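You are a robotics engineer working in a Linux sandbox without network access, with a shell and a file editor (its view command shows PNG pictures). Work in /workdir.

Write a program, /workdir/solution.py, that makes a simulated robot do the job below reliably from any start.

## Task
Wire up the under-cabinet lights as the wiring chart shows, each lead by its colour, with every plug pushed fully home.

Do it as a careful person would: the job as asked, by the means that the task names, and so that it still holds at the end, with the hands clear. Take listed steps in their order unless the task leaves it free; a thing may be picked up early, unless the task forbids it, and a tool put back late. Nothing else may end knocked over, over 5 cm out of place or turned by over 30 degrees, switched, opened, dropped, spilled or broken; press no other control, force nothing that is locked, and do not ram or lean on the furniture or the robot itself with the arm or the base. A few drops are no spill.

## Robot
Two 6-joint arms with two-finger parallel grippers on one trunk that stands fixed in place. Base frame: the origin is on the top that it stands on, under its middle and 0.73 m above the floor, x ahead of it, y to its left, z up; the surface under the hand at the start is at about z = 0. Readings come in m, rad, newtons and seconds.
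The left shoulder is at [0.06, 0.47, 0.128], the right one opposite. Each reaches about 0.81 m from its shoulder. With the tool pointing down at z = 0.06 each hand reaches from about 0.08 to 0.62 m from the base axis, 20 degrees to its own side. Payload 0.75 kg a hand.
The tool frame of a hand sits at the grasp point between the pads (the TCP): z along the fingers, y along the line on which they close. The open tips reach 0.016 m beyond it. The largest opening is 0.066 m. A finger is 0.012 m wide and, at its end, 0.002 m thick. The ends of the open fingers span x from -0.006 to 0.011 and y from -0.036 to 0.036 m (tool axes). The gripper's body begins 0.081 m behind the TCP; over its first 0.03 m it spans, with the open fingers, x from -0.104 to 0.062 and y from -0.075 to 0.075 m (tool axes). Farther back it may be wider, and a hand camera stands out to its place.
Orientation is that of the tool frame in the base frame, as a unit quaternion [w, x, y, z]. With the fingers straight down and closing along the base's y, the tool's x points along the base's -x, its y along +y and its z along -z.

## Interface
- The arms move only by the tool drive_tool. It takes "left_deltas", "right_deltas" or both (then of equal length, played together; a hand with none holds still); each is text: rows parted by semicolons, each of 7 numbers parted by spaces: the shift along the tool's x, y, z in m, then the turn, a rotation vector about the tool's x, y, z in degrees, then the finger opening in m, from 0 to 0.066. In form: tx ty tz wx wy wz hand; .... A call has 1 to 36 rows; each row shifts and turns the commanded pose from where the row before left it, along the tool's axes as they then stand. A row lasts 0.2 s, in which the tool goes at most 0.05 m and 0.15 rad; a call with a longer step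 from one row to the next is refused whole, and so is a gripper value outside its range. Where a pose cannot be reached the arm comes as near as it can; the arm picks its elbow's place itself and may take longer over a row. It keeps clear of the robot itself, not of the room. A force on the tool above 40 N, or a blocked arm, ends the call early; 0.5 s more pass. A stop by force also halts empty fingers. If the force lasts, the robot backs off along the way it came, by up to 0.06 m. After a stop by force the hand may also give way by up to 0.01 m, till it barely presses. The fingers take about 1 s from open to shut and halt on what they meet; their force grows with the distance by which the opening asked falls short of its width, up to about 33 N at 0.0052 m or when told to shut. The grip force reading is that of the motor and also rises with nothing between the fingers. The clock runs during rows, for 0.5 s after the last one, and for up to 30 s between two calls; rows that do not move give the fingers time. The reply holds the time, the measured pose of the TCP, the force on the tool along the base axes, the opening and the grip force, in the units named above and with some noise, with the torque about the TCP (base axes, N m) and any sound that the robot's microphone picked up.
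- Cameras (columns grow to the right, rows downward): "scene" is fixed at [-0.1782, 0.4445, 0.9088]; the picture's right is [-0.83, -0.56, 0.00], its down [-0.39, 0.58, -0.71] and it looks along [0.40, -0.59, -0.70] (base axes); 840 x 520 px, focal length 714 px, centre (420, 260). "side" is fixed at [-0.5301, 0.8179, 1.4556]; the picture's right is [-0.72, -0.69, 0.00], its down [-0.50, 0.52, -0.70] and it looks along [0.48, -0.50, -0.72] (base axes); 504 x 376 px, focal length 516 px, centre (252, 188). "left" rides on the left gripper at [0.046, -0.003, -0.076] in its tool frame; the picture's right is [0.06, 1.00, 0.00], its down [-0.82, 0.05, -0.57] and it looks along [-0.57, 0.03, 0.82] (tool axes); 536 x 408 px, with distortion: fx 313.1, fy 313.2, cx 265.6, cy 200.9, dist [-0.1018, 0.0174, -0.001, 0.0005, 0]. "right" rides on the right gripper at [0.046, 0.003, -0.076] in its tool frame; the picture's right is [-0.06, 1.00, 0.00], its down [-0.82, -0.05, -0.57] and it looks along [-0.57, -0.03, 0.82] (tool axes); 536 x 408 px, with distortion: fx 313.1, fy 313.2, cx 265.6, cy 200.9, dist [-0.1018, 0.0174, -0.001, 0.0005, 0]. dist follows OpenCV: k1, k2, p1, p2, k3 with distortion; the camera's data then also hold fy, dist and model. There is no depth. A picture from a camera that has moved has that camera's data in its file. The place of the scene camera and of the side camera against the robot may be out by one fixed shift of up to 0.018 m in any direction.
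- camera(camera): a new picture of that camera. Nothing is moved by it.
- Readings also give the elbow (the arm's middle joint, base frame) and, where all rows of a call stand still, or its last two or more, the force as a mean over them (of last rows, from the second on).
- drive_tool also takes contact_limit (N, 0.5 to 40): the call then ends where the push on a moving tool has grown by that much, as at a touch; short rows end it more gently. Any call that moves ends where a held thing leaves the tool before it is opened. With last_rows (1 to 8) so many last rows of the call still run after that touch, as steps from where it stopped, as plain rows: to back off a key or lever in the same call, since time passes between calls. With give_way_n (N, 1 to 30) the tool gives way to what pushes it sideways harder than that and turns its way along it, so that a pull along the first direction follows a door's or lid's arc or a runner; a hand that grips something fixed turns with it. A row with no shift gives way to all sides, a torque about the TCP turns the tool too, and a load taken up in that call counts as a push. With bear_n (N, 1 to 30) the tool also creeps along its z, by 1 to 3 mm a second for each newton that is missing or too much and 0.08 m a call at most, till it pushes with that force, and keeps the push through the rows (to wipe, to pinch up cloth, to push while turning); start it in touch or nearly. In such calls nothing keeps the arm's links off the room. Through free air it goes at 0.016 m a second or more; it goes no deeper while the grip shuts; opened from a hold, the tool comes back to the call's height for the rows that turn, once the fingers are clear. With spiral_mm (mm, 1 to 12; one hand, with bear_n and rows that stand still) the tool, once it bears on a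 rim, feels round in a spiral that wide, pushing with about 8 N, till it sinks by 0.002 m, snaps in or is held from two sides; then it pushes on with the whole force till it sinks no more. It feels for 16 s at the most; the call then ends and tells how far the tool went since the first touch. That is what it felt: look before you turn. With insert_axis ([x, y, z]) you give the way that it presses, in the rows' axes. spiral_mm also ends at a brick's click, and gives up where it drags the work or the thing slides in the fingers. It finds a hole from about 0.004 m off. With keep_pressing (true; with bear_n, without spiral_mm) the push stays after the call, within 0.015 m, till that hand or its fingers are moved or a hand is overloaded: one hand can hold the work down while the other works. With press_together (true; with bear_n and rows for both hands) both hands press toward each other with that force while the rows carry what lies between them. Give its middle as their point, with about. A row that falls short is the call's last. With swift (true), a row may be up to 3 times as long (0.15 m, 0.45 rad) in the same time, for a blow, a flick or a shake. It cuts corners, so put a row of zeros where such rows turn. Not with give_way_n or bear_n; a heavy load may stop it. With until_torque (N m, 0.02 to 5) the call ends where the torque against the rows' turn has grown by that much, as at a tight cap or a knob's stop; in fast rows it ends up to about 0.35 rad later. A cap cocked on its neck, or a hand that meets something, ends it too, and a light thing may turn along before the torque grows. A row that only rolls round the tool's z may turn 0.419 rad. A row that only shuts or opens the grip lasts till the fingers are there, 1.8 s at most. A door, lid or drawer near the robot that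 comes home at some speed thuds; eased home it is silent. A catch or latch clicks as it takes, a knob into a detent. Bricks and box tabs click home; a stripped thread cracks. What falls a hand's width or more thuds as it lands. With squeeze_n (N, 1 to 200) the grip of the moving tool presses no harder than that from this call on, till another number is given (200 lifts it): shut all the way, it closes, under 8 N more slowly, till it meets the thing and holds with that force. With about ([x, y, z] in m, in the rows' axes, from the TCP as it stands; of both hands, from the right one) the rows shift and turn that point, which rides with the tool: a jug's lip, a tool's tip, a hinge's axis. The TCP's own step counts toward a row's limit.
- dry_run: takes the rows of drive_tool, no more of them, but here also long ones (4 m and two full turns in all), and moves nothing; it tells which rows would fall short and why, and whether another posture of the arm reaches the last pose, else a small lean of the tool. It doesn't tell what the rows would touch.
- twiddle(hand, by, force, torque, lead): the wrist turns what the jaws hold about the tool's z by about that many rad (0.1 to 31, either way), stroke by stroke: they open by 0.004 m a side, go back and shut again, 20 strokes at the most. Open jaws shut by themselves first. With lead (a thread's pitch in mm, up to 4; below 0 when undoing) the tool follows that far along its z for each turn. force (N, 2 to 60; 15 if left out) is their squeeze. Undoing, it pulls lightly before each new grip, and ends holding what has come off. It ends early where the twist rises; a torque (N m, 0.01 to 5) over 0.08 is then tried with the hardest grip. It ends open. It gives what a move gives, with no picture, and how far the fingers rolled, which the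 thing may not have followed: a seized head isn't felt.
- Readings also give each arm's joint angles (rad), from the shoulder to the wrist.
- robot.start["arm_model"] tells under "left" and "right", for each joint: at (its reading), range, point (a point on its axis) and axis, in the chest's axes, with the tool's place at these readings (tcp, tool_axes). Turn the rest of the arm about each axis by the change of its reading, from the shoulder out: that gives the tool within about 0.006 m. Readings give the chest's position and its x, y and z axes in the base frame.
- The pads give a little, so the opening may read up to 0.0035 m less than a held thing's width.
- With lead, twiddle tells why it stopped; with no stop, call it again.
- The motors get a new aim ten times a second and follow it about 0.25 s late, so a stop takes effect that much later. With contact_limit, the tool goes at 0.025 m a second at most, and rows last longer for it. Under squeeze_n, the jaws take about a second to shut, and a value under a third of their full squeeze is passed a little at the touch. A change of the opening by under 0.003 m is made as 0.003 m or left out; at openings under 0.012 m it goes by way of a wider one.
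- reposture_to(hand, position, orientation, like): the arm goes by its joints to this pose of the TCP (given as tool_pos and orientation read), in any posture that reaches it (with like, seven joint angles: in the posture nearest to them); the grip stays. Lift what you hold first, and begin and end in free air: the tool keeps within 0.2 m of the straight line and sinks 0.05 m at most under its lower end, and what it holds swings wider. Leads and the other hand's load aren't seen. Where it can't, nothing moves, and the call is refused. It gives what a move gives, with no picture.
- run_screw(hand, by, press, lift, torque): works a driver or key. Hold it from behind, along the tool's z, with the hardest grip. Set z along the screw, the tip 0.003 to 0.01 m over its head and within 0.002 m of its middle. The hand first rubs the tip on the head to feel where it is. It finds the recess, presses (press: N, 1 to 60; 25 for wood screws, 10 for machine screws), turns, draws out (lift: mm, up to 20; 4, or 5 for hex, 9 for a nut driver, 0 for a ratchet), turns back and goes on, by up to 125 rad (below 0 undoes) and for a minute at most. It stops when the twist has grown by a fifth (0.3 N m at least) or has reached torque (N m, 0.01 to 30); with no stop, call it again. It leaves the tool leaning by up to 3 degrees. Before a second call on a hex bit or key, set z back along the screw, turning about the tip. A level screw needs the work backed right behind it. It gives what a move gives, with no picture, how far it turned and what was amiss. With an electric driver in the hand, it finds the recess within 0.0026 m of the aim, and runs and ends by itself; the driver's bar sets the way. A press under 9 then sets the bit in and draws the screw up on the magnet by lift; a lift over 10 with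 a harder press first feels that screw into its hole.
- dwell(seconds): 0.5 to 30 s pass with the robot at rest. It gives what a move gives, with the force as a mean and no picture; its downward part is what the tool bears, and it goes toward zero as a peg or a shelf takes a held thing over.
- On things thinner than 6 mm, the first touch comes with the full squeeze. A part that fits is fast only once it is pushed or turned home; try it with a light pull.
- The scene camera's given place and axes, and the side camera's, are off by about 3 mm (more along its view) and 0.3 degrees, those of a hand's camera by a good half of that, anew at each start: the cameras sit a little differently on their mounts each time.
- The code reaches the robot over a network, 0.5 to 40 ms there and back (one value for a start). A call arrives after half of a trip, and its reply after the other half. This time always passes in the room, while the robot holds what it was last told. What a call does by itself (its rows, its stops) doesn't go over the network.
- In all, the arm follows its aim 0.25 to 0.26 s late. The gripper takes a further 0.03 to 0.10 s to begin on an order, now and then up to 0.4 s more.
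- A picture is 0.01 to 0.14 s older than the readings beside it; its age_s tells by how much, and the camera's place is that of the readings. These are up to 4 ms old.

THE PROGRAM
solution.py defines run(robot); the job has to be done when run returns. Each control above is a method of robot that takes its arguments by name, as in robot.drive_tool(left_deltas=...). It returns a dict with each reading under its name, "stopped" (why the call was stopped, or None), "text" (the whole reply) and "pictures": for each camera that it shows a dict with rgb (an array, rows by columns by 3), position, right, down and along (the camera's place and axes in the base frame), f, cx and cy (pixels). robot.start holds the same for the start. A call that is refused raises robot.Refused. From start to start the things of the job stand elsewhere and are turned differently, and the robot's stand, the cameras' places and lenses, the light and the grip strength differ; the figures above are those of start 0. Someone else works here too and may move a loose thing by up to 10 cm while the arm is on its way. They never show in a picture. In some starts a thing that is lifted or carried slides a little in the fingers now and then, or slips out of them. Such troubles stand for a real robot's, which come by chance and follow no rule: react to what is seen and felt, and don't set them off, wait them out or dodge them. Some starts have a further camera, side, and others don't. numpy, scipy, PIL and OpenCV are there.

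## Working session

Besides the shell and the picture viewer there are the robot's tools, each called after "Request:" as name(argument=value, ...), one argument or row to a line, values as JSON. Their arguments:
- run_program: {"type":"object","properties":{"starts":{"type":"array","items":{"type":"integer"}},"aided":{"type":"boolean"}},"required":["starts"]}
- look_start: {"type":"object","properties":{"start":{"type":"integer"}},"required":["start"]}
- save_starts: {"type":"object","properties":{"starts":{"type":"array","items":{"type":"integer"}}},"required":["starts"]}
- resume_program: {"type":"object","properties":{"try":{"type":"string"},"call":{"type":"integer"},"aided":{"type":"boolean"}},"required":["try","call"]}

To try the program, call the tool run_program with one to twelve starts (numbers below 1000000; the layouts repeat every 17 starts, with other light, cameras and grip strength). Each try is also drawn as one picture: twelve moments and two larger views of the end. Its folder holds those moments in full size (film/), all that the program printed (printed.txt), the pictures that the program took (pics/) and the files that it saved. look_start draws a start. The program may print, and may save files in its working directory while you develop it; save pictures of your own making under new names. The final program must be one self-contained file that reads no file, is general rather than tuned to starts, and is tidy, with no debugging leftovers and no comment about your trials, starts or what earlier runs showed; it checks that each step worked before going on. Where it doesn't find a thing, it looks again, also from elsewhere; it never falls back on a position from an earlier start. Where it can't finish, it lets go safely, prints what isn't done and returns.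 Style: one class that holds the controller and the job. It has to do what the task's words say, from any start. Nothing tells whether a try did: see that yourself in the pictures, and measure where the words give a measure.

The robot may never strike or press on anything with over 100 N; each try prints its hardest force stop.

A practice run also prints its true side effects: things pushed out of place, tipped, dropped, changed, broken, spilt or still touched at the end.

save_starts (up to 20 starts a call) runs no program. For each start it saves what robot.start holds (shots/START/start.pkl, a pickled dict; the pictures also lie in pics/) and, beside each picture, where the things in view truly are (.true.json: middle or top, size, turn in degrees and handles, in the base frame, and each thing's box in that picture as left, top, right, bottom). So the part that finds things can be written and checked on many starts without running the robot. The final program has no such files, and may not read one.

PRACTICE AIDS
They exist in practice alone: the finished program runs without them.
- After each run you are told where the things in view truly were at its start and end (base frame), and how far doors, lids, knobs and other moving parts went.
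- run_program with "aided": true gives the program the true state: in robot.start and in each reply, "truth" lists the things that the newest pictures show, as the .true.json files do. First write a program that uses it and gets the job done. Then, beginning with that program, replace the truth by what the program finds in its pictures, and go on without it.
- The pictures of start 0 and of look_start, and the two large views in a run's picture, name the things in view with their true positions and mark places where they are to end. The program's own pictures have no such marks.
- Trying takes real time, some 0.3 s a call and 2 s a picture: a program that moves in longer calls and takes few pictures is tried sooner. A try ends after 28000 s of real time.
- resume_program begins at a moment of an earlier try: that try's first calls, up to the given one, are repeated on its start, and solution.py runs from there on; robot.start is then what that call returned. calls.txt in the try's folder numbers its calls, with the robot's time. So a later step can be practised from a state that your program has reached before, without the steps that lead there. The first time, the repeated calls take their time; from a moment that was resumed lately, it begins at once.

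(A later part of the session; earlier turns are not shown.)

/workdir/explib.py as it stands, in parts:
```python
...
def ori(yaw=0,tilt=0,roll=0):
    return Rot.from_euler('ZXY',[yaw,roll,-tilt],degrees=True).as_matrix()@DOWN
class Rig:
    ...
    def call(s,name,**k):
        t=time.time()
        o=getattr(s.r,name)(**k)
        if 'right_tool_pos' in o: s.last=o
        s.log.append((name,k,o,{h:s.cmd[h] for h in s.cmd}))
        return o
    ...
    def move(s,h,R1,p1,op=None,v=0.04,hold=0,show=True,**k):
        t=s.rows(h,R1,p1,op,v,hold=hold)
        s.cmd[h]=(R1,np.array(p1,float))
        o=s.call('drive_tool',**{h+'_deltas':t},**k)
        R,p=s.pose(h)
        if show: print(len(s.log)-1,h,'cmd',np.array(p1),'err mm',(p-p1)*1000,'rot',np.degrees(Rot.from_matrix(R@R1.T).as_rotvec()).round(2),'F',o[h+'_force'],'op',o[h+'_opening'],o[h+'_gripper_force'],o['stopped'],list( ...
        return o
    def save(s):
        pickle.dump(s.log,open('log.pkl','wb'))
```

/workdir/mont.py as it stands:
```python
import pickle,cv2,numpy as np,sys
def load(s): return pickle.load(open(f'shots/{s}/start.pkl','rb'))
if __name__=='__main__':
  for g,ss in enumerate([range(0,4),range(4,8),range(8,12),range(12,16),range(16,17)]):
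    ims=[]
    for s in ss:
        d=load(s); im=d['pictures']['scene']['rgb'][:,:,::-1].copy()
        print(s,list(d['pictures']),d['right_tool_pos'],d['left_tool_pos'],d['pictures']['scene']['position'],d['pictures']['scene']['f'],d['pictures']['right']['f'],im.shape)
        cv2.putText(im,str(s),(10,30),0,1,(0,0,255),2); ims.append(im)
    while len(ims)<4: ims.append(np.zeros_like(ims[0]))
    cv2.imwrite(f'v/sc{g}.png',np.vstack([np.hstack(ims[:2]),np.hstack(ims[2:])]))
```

```bash
cd /workdir; ls -R runs/002_start0 | head -70; head -c 7000 runs/002_start0/printed.txt; head -5 runs/002_start0/calls.txt
```

```text
runs/002_start0:
calls.txt
film
film.png
log.pkl
pics
printed.txt
solution.py

runs/002_start0/film:
00_0s.png
01_5s.png
02_5s.png
03_10s.png
04_12s.png
05_12s.png
06_17s.png
07_17s.png
08_23s.png
09_28s.png
10_28s.png
11_31s.png

runs/002_start0/pics:
000_left.json
000_left.png
000_right.json
000_right.png
000_scene.json
000_scene.png
000_side.json
000_side.png
004_right.json
004_right.png
006_right.json
006_right.png
009_right.json
009_right.png
011_right.json
011_right.png
013_right.json
013_right.png
015_right.json
015_right.png
017_right.json
017_right.png
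020_right.json
020_right.png
022_right.json
022_right.png
024_right.json
024_right.png
025_scene.json
025_scene.png
027_right.json
027_right.png
050_right.json
050_right.png
052_right.json
052_right.png
054_right.json
054_right.png
/workdir/runs/002_start0
1 right cmd [ 0.3  -0.3   0.25] err mm [ 1.4  1.9 -0.1] rot [-0.34  0.57  0.23] F [5.3, 4.5, 3.9] op 0.0659 0.0 None []
clock: 1.0
left_tool_pos: [0.3957, 0.4709, 0.2033]
left_orientation: [-0.006, 0.002, 1.0, 0.001]
left_force: [2.3, 0.9, 1.6]
left_wrist_torque: [-0.07, 0.19, 0.03]
left_opening: 0.0659
left_gripper_force: 0.0
left_joint angles: [-0.002, -0.066, 0.0, 1.731, -0.002, 1.491, -0.005]
left_elbow: [0.1, 0.4699, 0.4308]
right_tool_pos: [0.3014, -0.2981, 0.2499]
right_orientation: [-0.005, -0.002, 1.0, -0.003]
right_force: [5.3, 4.5, 3.9]
right_wrist_torque: [-0.09, 0.15, 0.0]
right_opening: 0.0659
right_gripper_force: 0.0
right_joint angles: [0.618, -0.199, 0.0, 1.717, 0.002, 1.635, 0.614]
right_elbow: [0.0589, -0.4699, 0.4341]
right joints allow a turn about the tool's z of: [2.443, -3.665]
chest position: [0.0, 0.0002, 0.1281]
chest axes: [[1.0, 0.0, 0.0], [0.0, 1.0, 0.0], [0.0, 0.0, 1.0]]
dict_keys(['stopped', 'text', 'clock', 'left_tool_pos', 'left_orientation', 'left_force', 'left_wrist_torque', 'left_opening', 'left_gripper_force', 'left_joint angles', 'left_elbow', 'right_tool_pos', 'right_orientation', 'right_force', 'right_wrist_torque', 'right_opening', 'right_gripper_force', 'right_joint angles', 'right_elbow', "right joints allow a turn about the tool's z of", 'chest position', 'chest axes', 'truth', 'pictures'])
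2 right cmd [ 0.3  -0.3   0.25] err mm [ 1.2  1.9 -1.2] rot [-0.34  0.57  0.23] F [6.0, 5.0, 4.6] op 0.0659 0.1 None []
3 right cmd [ 0.3  -0.3   0.25] err mm [ 1.2  1.9 -1.2] rot [-0.34  0.57  0.23] F [4.7, 4.2, 3.2] op 0.0659 0.2 None []
taken dict_keys(['stopped', 'text', 'taken', 'truth', 'pictures'])
5 right cmd [ 0.36 -0.42  0.12] err mm [1.2 0.7 1.3] rot [ 0.47  0.81 -0.33] F [4.3, 1.6, 1.5] op 0.0659 0.1 None []
7 right cmd [ 0.41 -0.5   0.06] err mm [-4.2  3.2 -2.1] rot [0.23 0.81 0.79] F [-5.3, 0.8, 1.1] op 0.0659 0.0 None []
9 right cmd [ 0.41 -0.42  0.06] err mm [-2.  -0.7 -0.8] rot [ 0.76  0.2  -0.12] F [-5.3, -1.0, 0.3] op 0.0659 0.1 None []
11 right cmd [ 0.41 -0.34  0.06] err mm [-2.2 -0.8  0.1] rot [ 0.36  0.34 -0.01] F [-5.0, -3.2, 0.9] op 0.0659 0.2 None []
13 right cmd [ 0.41 -0.26  0.06] err mm [-1.7 -1.4 -0.4] rot [-0.07  0.09  0.22] F [-5.4, -4.5, 0.2] op 0.0659 0.0 None []
15 right cmd [ 0.41 -0.18  0.06] err mm [-1.3 -0.8 -0.3] rot [-0.21 -0.02  0.29] F [-3.6, -5.3, -0.5] op 0.0659 0.1 None []
17 right cmd [ 0.41 -0.1   0.06] err mm [-1.6 -2.4  0.2] rot [-0.18 -0.02  0.18] F [-4.3, -5.8, 1.4] op 0.0659 0.1 None []
19 right cmd [ 0.41 -0.02  0.06] err mm [-0.9 -1.1 -1.6] rot [-0.29 -0.02  0.15] F [-4.4, -10.7, -0.2] op 0.0659 0.1 None []
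21 right cmd [0.41 0.05 0.06] err mm [-0.8 -0.2 -3.6] rot [-0.43 -0.02  0.22] F [-5.8, -13.6, 0.4] op 0.0659 0.0 None []
24 right cmd [ 0.35 -0.25  0.08] err mm [ 1.   0.5 -2. ] rot [-0.26  0.34 -0.32] F [4.0, 5.9, -1.0] op 0.0659 0.1 None []
26 right cmd [ 0.352 -0.25   0.08 ] err mm [-0.7 -1.  -2.5] rot [-0.44  0.31 -0.14] F [2.3, 3.1, -0.7] op 0.0659 0.0 None []
27 right cmd [ 0.354 -0.25   0.08 ] err mm [-1.5 -2.3 -2.4] rot [-0.58  0.31 -0.06] F [-0.4, 1.1, -1.8] op 0.0659 0.0 None []
28 right cmd [ 0.356 -0.25   0.08 ] err mm [-2.  -2.5 -1.9] rot [-0.44  0.2  -0.14] F [-2.8, -2.5, -0.7] op 0.0659 0.0 None []
29 right cmd [ 0.354 -0.25   0.08 ] err mm [ 0.  -2.4 -1.9] rot [-0.44  0.31 -0.14] F [-0.1, -0.7, -2.4] op 0.0659 0.1 None []
30 right cmd [ 0.352 -0.25   0.08 ] err mm [ 1.4 -1.4 -1.7] rot [-0.29  0.34 -0.21] F [1.7, 2.2, -0.6] op 0.0659 0.0 None []
31 right cmd [ 0.35 -0.25  0.08] err mm [ 1.9  0.5 -1.7] rot [-0.18  0.2  -0.18] F [4.7, 5.3, -0.9] op 0.0659 0.0 None []
32 right cmd [ 0.35  -0.248  0.08 ] err mm [ 0.9 -0.8 -1.6] rot [-0.11  0.2  -0.03] F [2.2, 2.3, -1.8] op 0.0659 0.1 None []
33 right cmd [ 0.35  -0.246  0.08 ] err mm [ 0.  -1.9 -1.6] rot [-0.14  0.2   0.07] F [-2.3, -2.5, -2.2] op 0.0659 0.0 None []
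34 right cmd [ 0.35  -0.244  0.08 ] err mm [-0.7 -2.9 -1. ] rot [-0.11  0.2  -0.03] F [-3.2, -5.0, -1.5] op 0.0659 0.0 None []
35 right cmd [ 0.35  -0.246  0.08 ] err mm [-0.6 -0.8 -0.8] rot [-0.11  0.2  -0.03] F [-0.8, -0.7, 0.1] op 0.0659 0.0 None []
36 right cmd [ 0.35  -0.248  0.08 ] err mm [-0.2  0.7 -0.8] rot [-0.11  0.2  -0.03] F [0.5, 2.6, 0.2] op 0.0659 0.1 None []
37 right cmd [ 0.35 -0.25  0.08] err mm [ 0.9  1.3 -0.9] rot [-0.15  0.2  -0.29] F [3.3, 6.0, -0.6] op 0.0659 0.1 None []
38 right cmd [ 0.35  -0.25   0.082] err mm [ 1.   0.8 -3.1] rot [-0.4   0.2   0.12] F [3.2, 5.0, -2.2] op 0.0659 0.0 None []
39 right cmd [ 0.35  -0.25   0.084] err mm [ 0.4  0.6 -4.4] rot [-0.29  0.34  0.15] F [3.0, 2.3, -4.3] op 0.0659 0.0 None []
40 right cmd [ 0.35  -0.25   0.086] err mm [-0.3 -0.1 -5.2] rot [-0.62  0.45  0.05] F [2.1, 1.6, -4.4] op 0.0659 0.1 None []
41 right cmd [ 0.35  -0.25   0.084] err mm [-0.2 -0.1 -3. ] rot [-0.51  0.45  0.08] F [1.2, 2.5, -2.2] op 0.0659 0.0 None []
42 right cmd [ 0.35  -0.25   0.082] err mm [ 0.6  0.3 -0.5] rot [-0.25  0.09  0.04] F [1.6, 4.4, 0.4] op 0.0659 0.1 None []
43 right cmd [ 0.35 -0.25  0.08] err mm [1.1 0.8 1.6] rot [ 0.14 -0.17 -0.07] F [1.4, 2.2, 2.6] op 0.0659 0.1 None []
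44 right cmd [ 0.35 -0.25  0.08] err mm [1.1 0.7 1.5] rot [ 0.03 -0.17 -0.11] F [-1.2, -0.9, 1.7] op 0.03 0.1 None []
46 right cmd [ 0.35 -0.25  0.08] err mm [1.1 0.7 1.4] rot [ 0.   -0.17  0.  ] F [-0.8, -0.5, 1.0] op 0.012 0.0 None []
48 right cmd [ 0.35 -0.25  0.08] err mm [1.1 0.6 1.3] rot [ 0.   -0.17  0.  ] F [-0.6, -1.6, 1.2] op 0.0 25.5 None []
1 1.0 s drive_tool
2 1.7 s drive_tool
3 2.4 s drive_tool
4 2.4 s camera
5 3.9 s drive_tool
```

View /workdir/runs/002_start0/film.png

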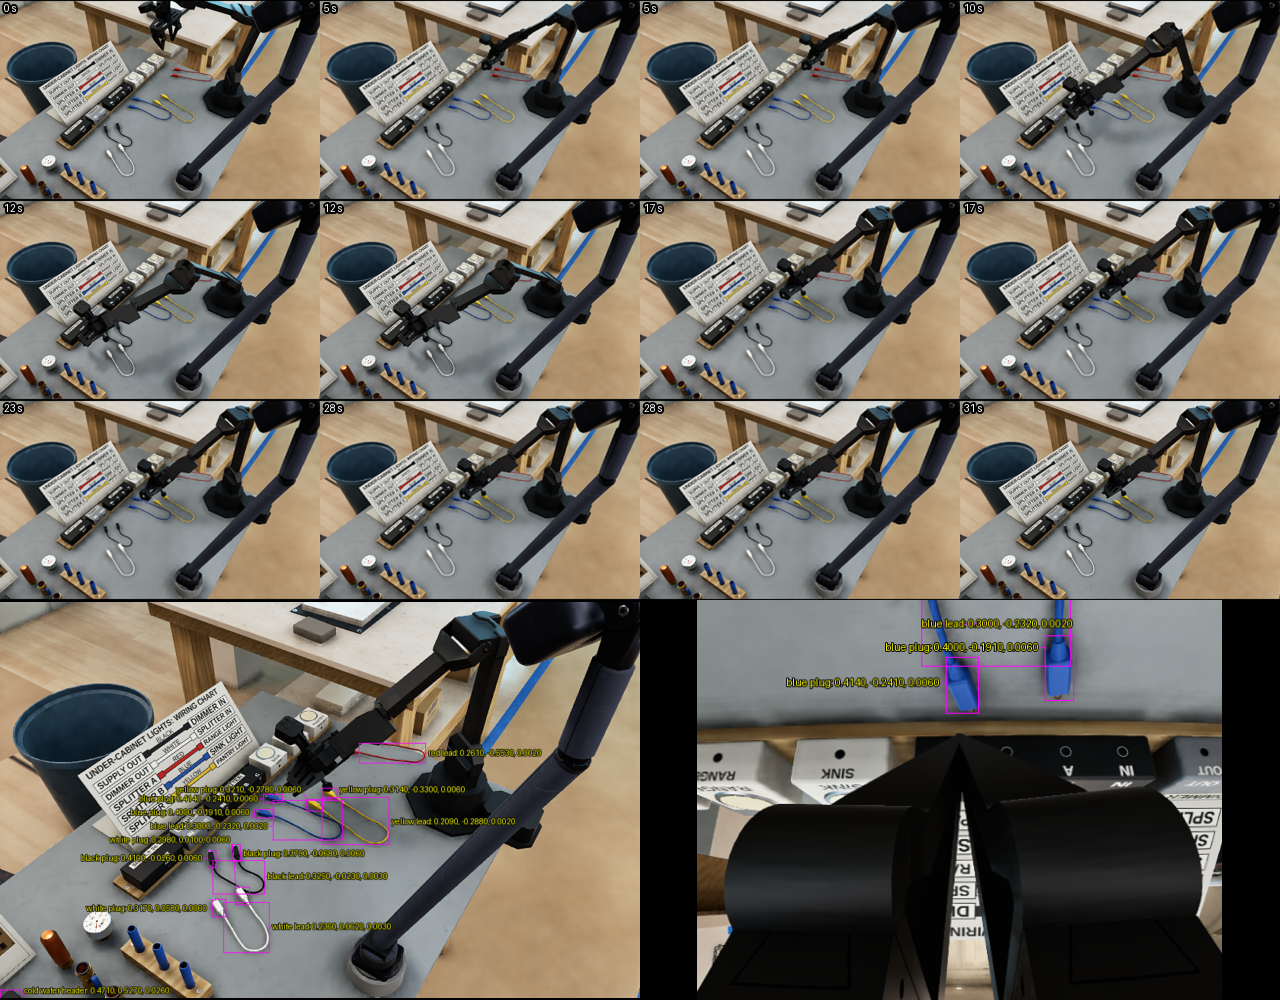

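```bash
cd /workdir; cat > vw.py <<'E'
import pickle,cv2,numpy as np,sys
def pics(run):
    L=pickle.load(open(f'runs/{run}/log.pkl','rb'))
    out=[]
    for i,e in enumerate(L):
        for c,p in e[2].get('pictures',{}).items(): out.append((i,c,p))
    return L,out
def sheet(ims,name,cols=3):
    h=max(i.shape[0] for i in ims); w=max(i.shape[1] for i in ims)
    rows=(len(ims)+cols-1)//cols
    S=np.zeros((rows*h,cols*w,3),np.uint8)
    for k,i in enumerate(ims): S[k//cols*h:k//cols*h+i.shape[0],k%cols*w:k%cols*w+i.shape[1]]=i
    cv2.imwrite(name,S)
def bgr(p,label=None,scale=1):
    im=np.ascontiguousarray(p['rgb'][::-1,::-1,::-1] if 'dist' in p else p['rgb'][:,:,::-1])
    if scale!=1: im=cv2.resize(im,None,fx=scale,fy=scale,interpolation=cv2.INTER_CUBIC)
    if label is not None: cv2.putText(im,str(label),(5,20),0,.6,(0,255,255),2)
    return im
if __name__=='__main__':
    L,P=pics(sys.argv[1])
    P=[x for x in P if x[0]>0 and x[1] in('left','right')]
    if len(sys.argv)>2: P=[x for x in P if x[0] in eval(sys.argv[2])]
    sc=float(sys.argv[3]) if len(sys.argv)>3 else 1
    print([x[0] for x in P])
    sheet([bgr(p,i,sc) for i,c,p in P],'v/s.png',max(1,int(3/sc+.5)))
E
python3 vw.py 002_start0 "range(6,50)"
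```

```text
[6, 8, 10, 12, 14, 16, 18, 20, 22, 25, 45, 47, 49]
```

View /workdir/v/s.png

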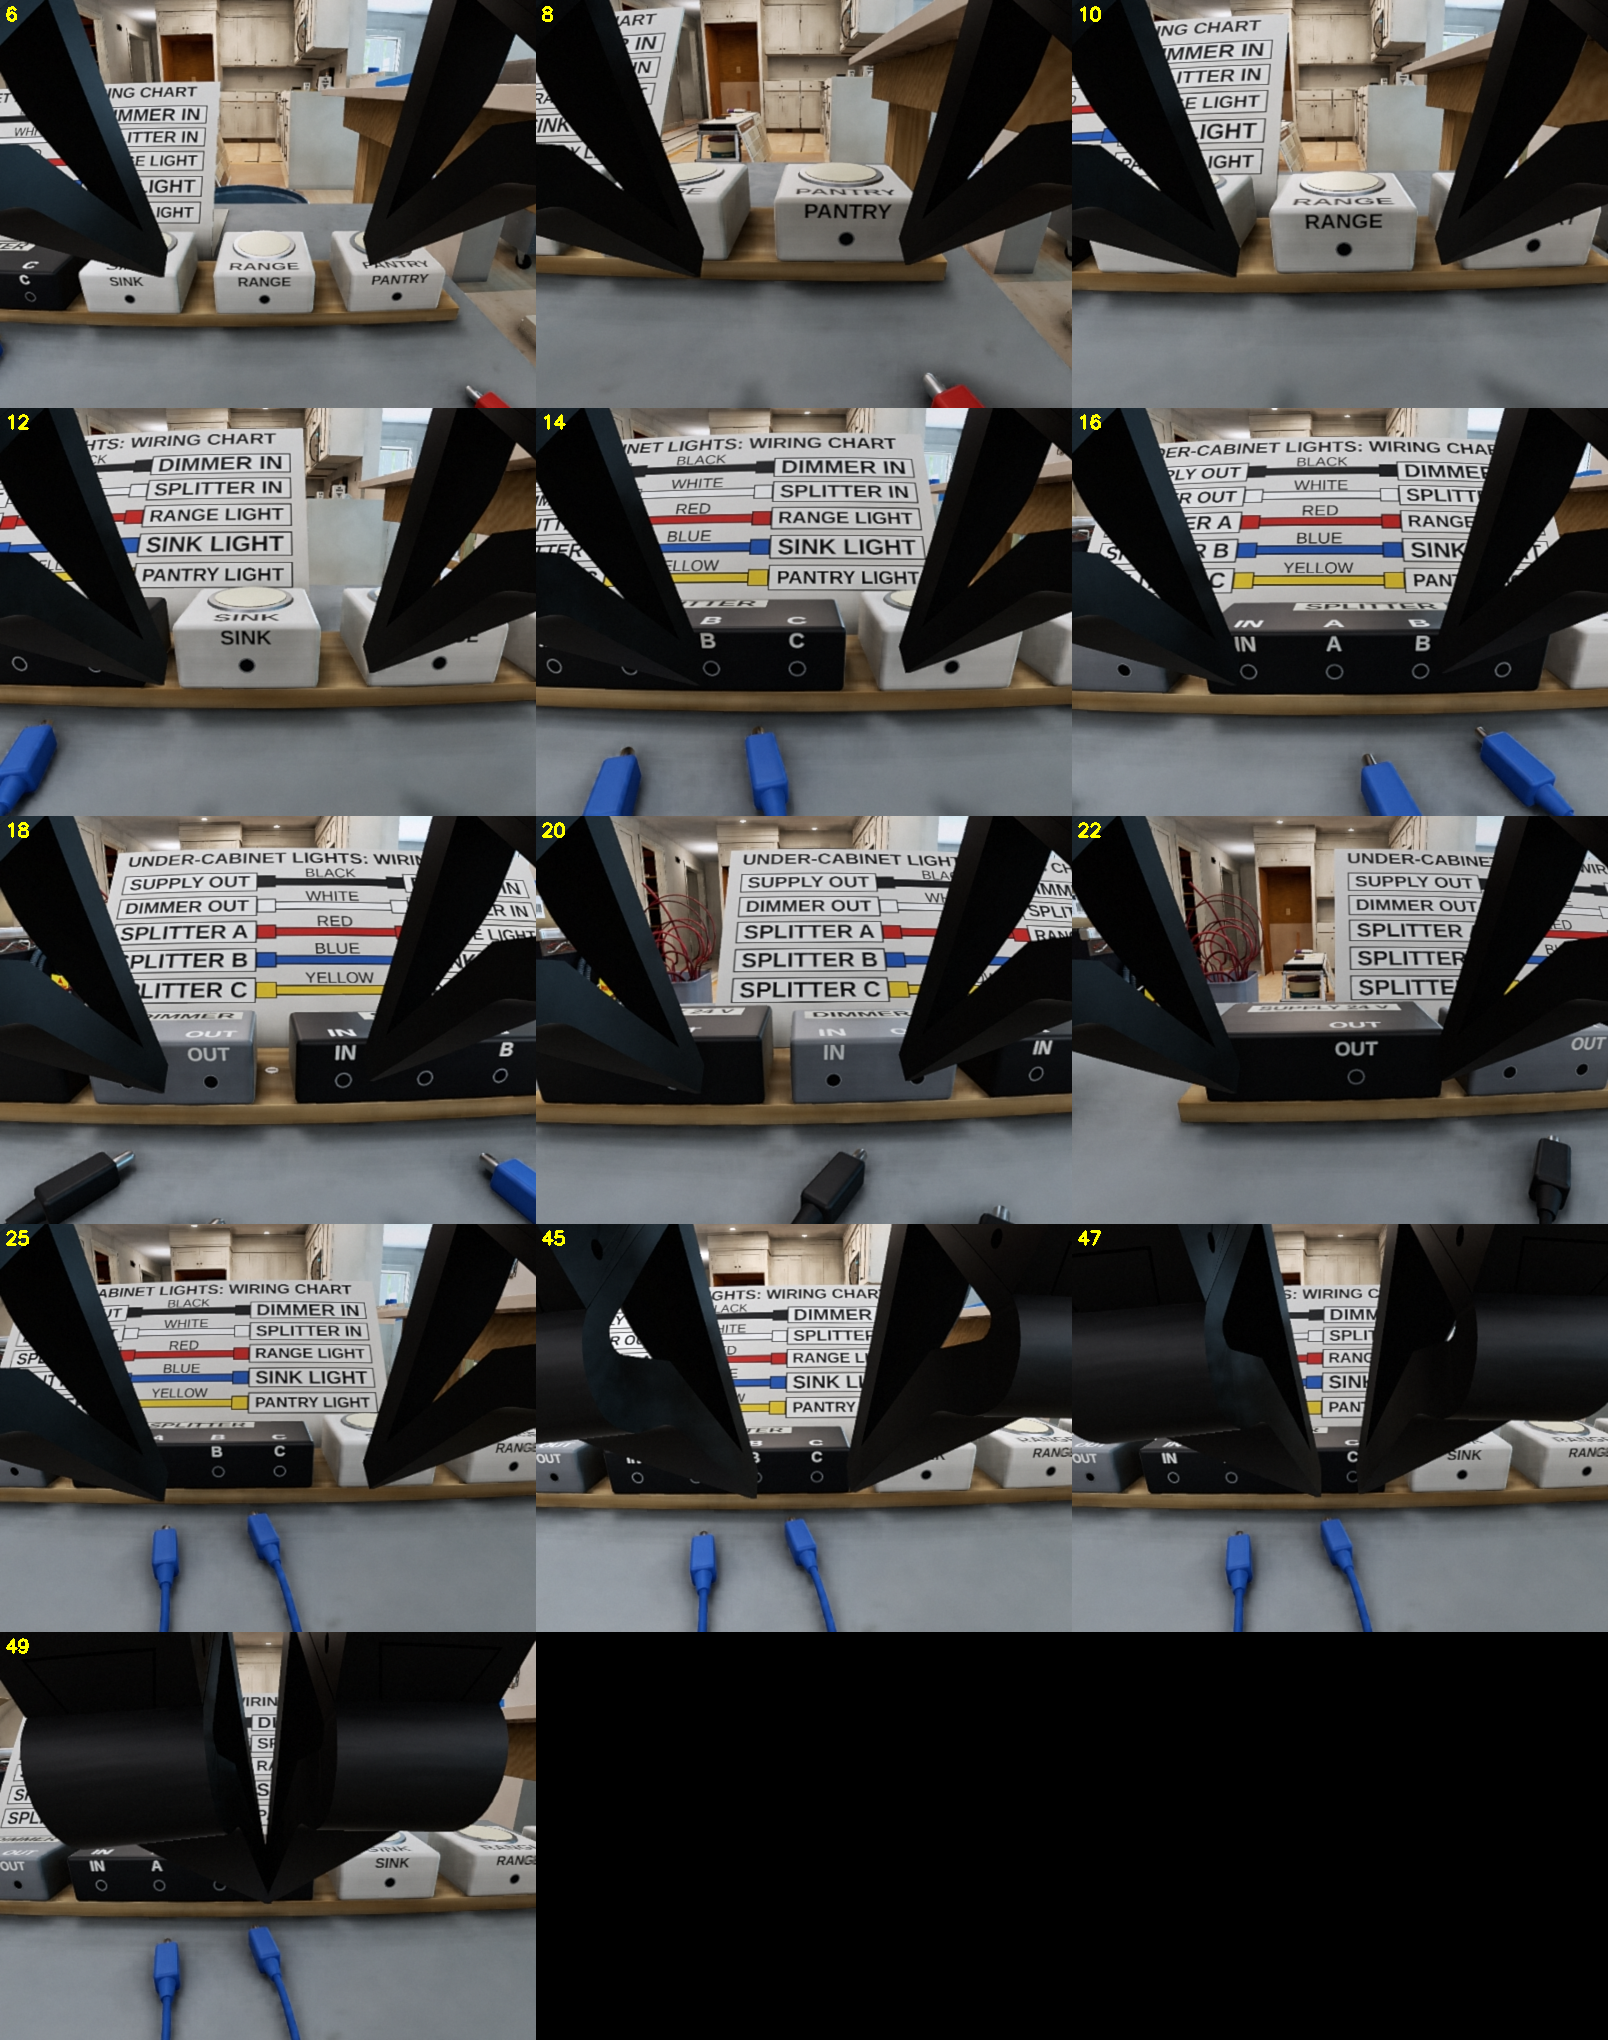

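```bash
cd /workdir; cat > g0.py <<'E'
from mont import *
np.set_printoptions(precision=4,suppress=True)
p=load(0)['pictures']['scene']
def bp(u,v,z):
    u=(u+.5)/3.5-.5+90; v=(v+.5)/3.5-.5+100
    d=p['along']+p['right']*(u-p['cx'])/p['f']+p['down']*(v-p['cy'])/p['f']
    return p['position']+d*(z-p['position'][2])/d[2]
for n,u,v,z in [('blue1',895,617,.006),('blue2',935,550,.006),('red1',1290,335,.006),('white',688,1050,.006),('rail fl bot',328,1025,0),('rail fl top',325,1010,.008),('rail bl top',203,935,.008),('rail fr top',1208,203,.008),
 ('sup fl bot',345,985,.008),('sup fl top',330,940,.04),('sup bl top',238,878,.04),('sup fr top',520,772,.04),('sup fr bot',530,815,.008),
 ('dim fl top',545,757,.04),('dim fl bot',553,793,.008),('dim bl top',463,700,.04),('dim fr top',665,645,.04),
 ('spl fl top',695,625,.04),('spl fl bot',700,661,.008),('spl bl top',619,575,.04),('spl fr top',905,432,.04),
 ('l1 fl top',928,412,.04),('l1 fl bot',930,452,.008),('l1 bl top',827,360,.04),('l1 fr top',1003,343,.04),('l2 fl top',1032,318,.04),('l2 fr',1103,255,.04),('l3 fl',1127,234,.04),('l3 fr',1193,176,.04),
 ('s',465,859,.02),('s',583,752,.02),('s',642,699,.02),('s',730,619,.02),('s',783,573,.02),('s',835,523,.02),('s',884,480,.02),('s',969,402,.02),('s',1070,311,.02),('s',1163,226,.02),('chart bl',308,805,0)]:
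    print(n,bp(u,v,z))
E
python3 g0.py
cat > z.py <<'E'
from vw import *
L,P=pics('002_start0'); D={i:p for i,c,p in P}
sheet([bgr(D[6],None,3)[600:1050],bgr(D[18],None,3)[520:970]],'v/s.png',1)
E
python3 z.py
```

```text
blue1 [ 0.4168 -0.2044  0.006 ]
blue2 [ 0.4294 -0.2537  0.006 ]
red1 [ 0.3689 -0.503   0.006 ]
white [0.3306 0.0481 0.006 ]
rail fl bot [0.4724 0.1232 0.    ]
rail fl top [0.4737 0.1213 0.008 ]
rail bl top [0.5489 0.1237 0.008 ]
rail fr top [ 0.4734 -0.5785  0.008 ]
sup fl bot [0.4763 0.1073 0.008 ]
sup fl top [0.4759 0.1065 0.04  ]
sup bl top [0.5345 0.1056 0.04  ]
sup fr top [ 0.4751 -0.0075  0.04  ]
sup fr bot [ 0.4768 -0.0077  0.008 ]
dim fl top [ 0.472  -0.0205  0.04  ]
dim fl bot [ 0.4773 -0.0234  0.008 ]
dim bl top [ 0.5284 -0.0247  0.04  ]
dim fr top [ 0.4739 -0.104   0.04  ]
spl fl top [ 0.4709 -0.122   0.04  ]
spl fl bot [ 0.4764 -0.1257  0.008 ]
spl bl top [ 0.5245 -0.1268  0.04  ]
spl fr top [ 0.473  -0.2883  0.04  ]
l1 fl top [ 0.4727 -0.3074  0.04  ]
l1 fl bot [ 0.476  -0.3101  0.008 ]
l1 bl top [ 0.5435 -0.3106  0.04  ]
l1 fr top [ 0.4736 -0.3748  0.04  ]
l2 fl top [ 0.4731 -0.4008  0.04  ]
l2 fr [ 0.4727 -0.4684  0.04  ]
l3 fl [ 0.4725 -0.4919  0.04  ]
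l3 fr [ 0.4718 -0.5592  0.04  ]
s [0.4744 0.0333 0.02  ]
s [ 0.4744 -0.0434  0.02  ]
s [ 0.4741 -0.0838  0.02  ]
s [ 0.4742 -0.1478  0.02  ]
s [ 0.4733 -0.1871  0.02  ]
s [ 0.4746 -0.2299  0.02  ]
s [ 0.4739 -0.2694  0.02  ]
s [ 0.4743 -0.3435  0.02  ]
s [ 0.474  -0.4372  0.02  ]
s [ 0.4743 -0.5315  0.02  ]
chart bl [0.5735 0.0421 0.    ]
```

View /workdir/v/s.png

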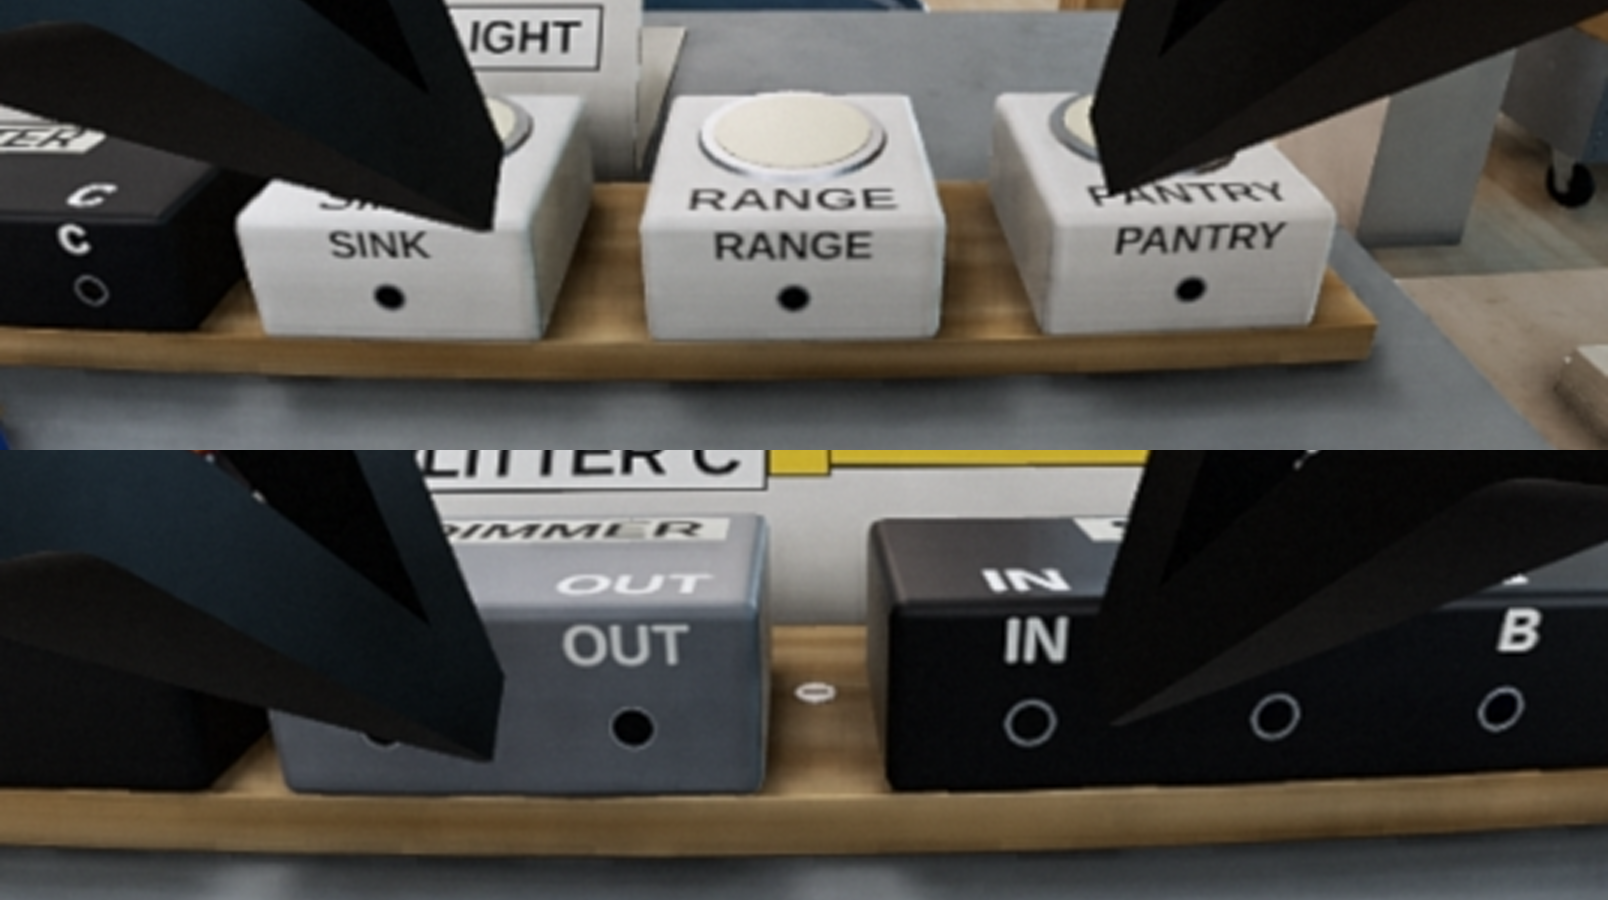

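```bash
cd /workdir; cat explib.py > solution.py; cat >> solution.py <<'E'
def run(robot):
    g=Rig(robot)
    h='right'
    def shot(h,R,p,op=None):
        g.move(h,R,p,op); g.call('camera',camera=h)
    shot(h,ori(0,15),[0.36,-0.25,0.30])
    shot(h,ori(0,20),[0.38,-0.40,0.20])
    shot(h,ori(0,20),[0.38,-0.10,0.20])
    for y in (0.03,-0.08,-0.2,-0.3,-0.4,-0.5): shot(h,ori(0,35),[0.39,y,0.11])
    for y in (-0.5,-0.42,-0.34,-0.26,-0.18,-0.1,-0.02): shot(h,ori(0,20),[0.41,y,0.06])
    for y in (0.04,-0.06,-0.18,-0.3,-0.42,-0.5): shot(h,ori(0,40),[0.41,y,0.055])
    shot(h,ori(25,35),[0.38,-0.42,0.07])
    shot(h,ori(-25,35),[0.38,-0.36,0.07])
    shot(h,ori(25,35),[0.38,-0.15,0.07])
    shot(h,ori(-25,35),[0.38,-0.12,0.07])
    shot(h,ori(0,35),[0.32,-0.2,0.05])
    shot(h,ori(0,35),[0.40,-0.2,0.07])
    p=np.array([0.40,-0.2,0.07])
    for d in ([0,0.01,0],[0,0,0],[0,-0.01,0],[0,0,0],[0,0,0.01],[0,0,0],[0,0,-0.01],[0,0,0],[0.01,0,0],[0,0,0],[-0.01,0,0],[0,0,0]):
        g.move(h,ori(0,35),p+d)
        if not any(d): g.call('camera',camera=h)
    g.move(h,ori(0,35),[0.36,-0.45,0.15])
    h='left'
    g.move(h,ori(0,0),[0.36,0.45,0.27])
    shot(h,ori(0,20),[0.38,0.1,0.22])
    shot(h,ori(0,35),[0.38,0.05,0.11])
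    shot(h,ori(0,35),[0.41,0.05,0.06])
    shot(h,ori(0,35),[0.41,-0.03,0.06])
    shot(h,ori(-25,35),[0.38,0.08,0.06])
    shot(h,ori(0,20),[0.40,0.05,0.06])
    g.call('camera',camera='scene')
    g.save()
E
```

```text
(no output)
```

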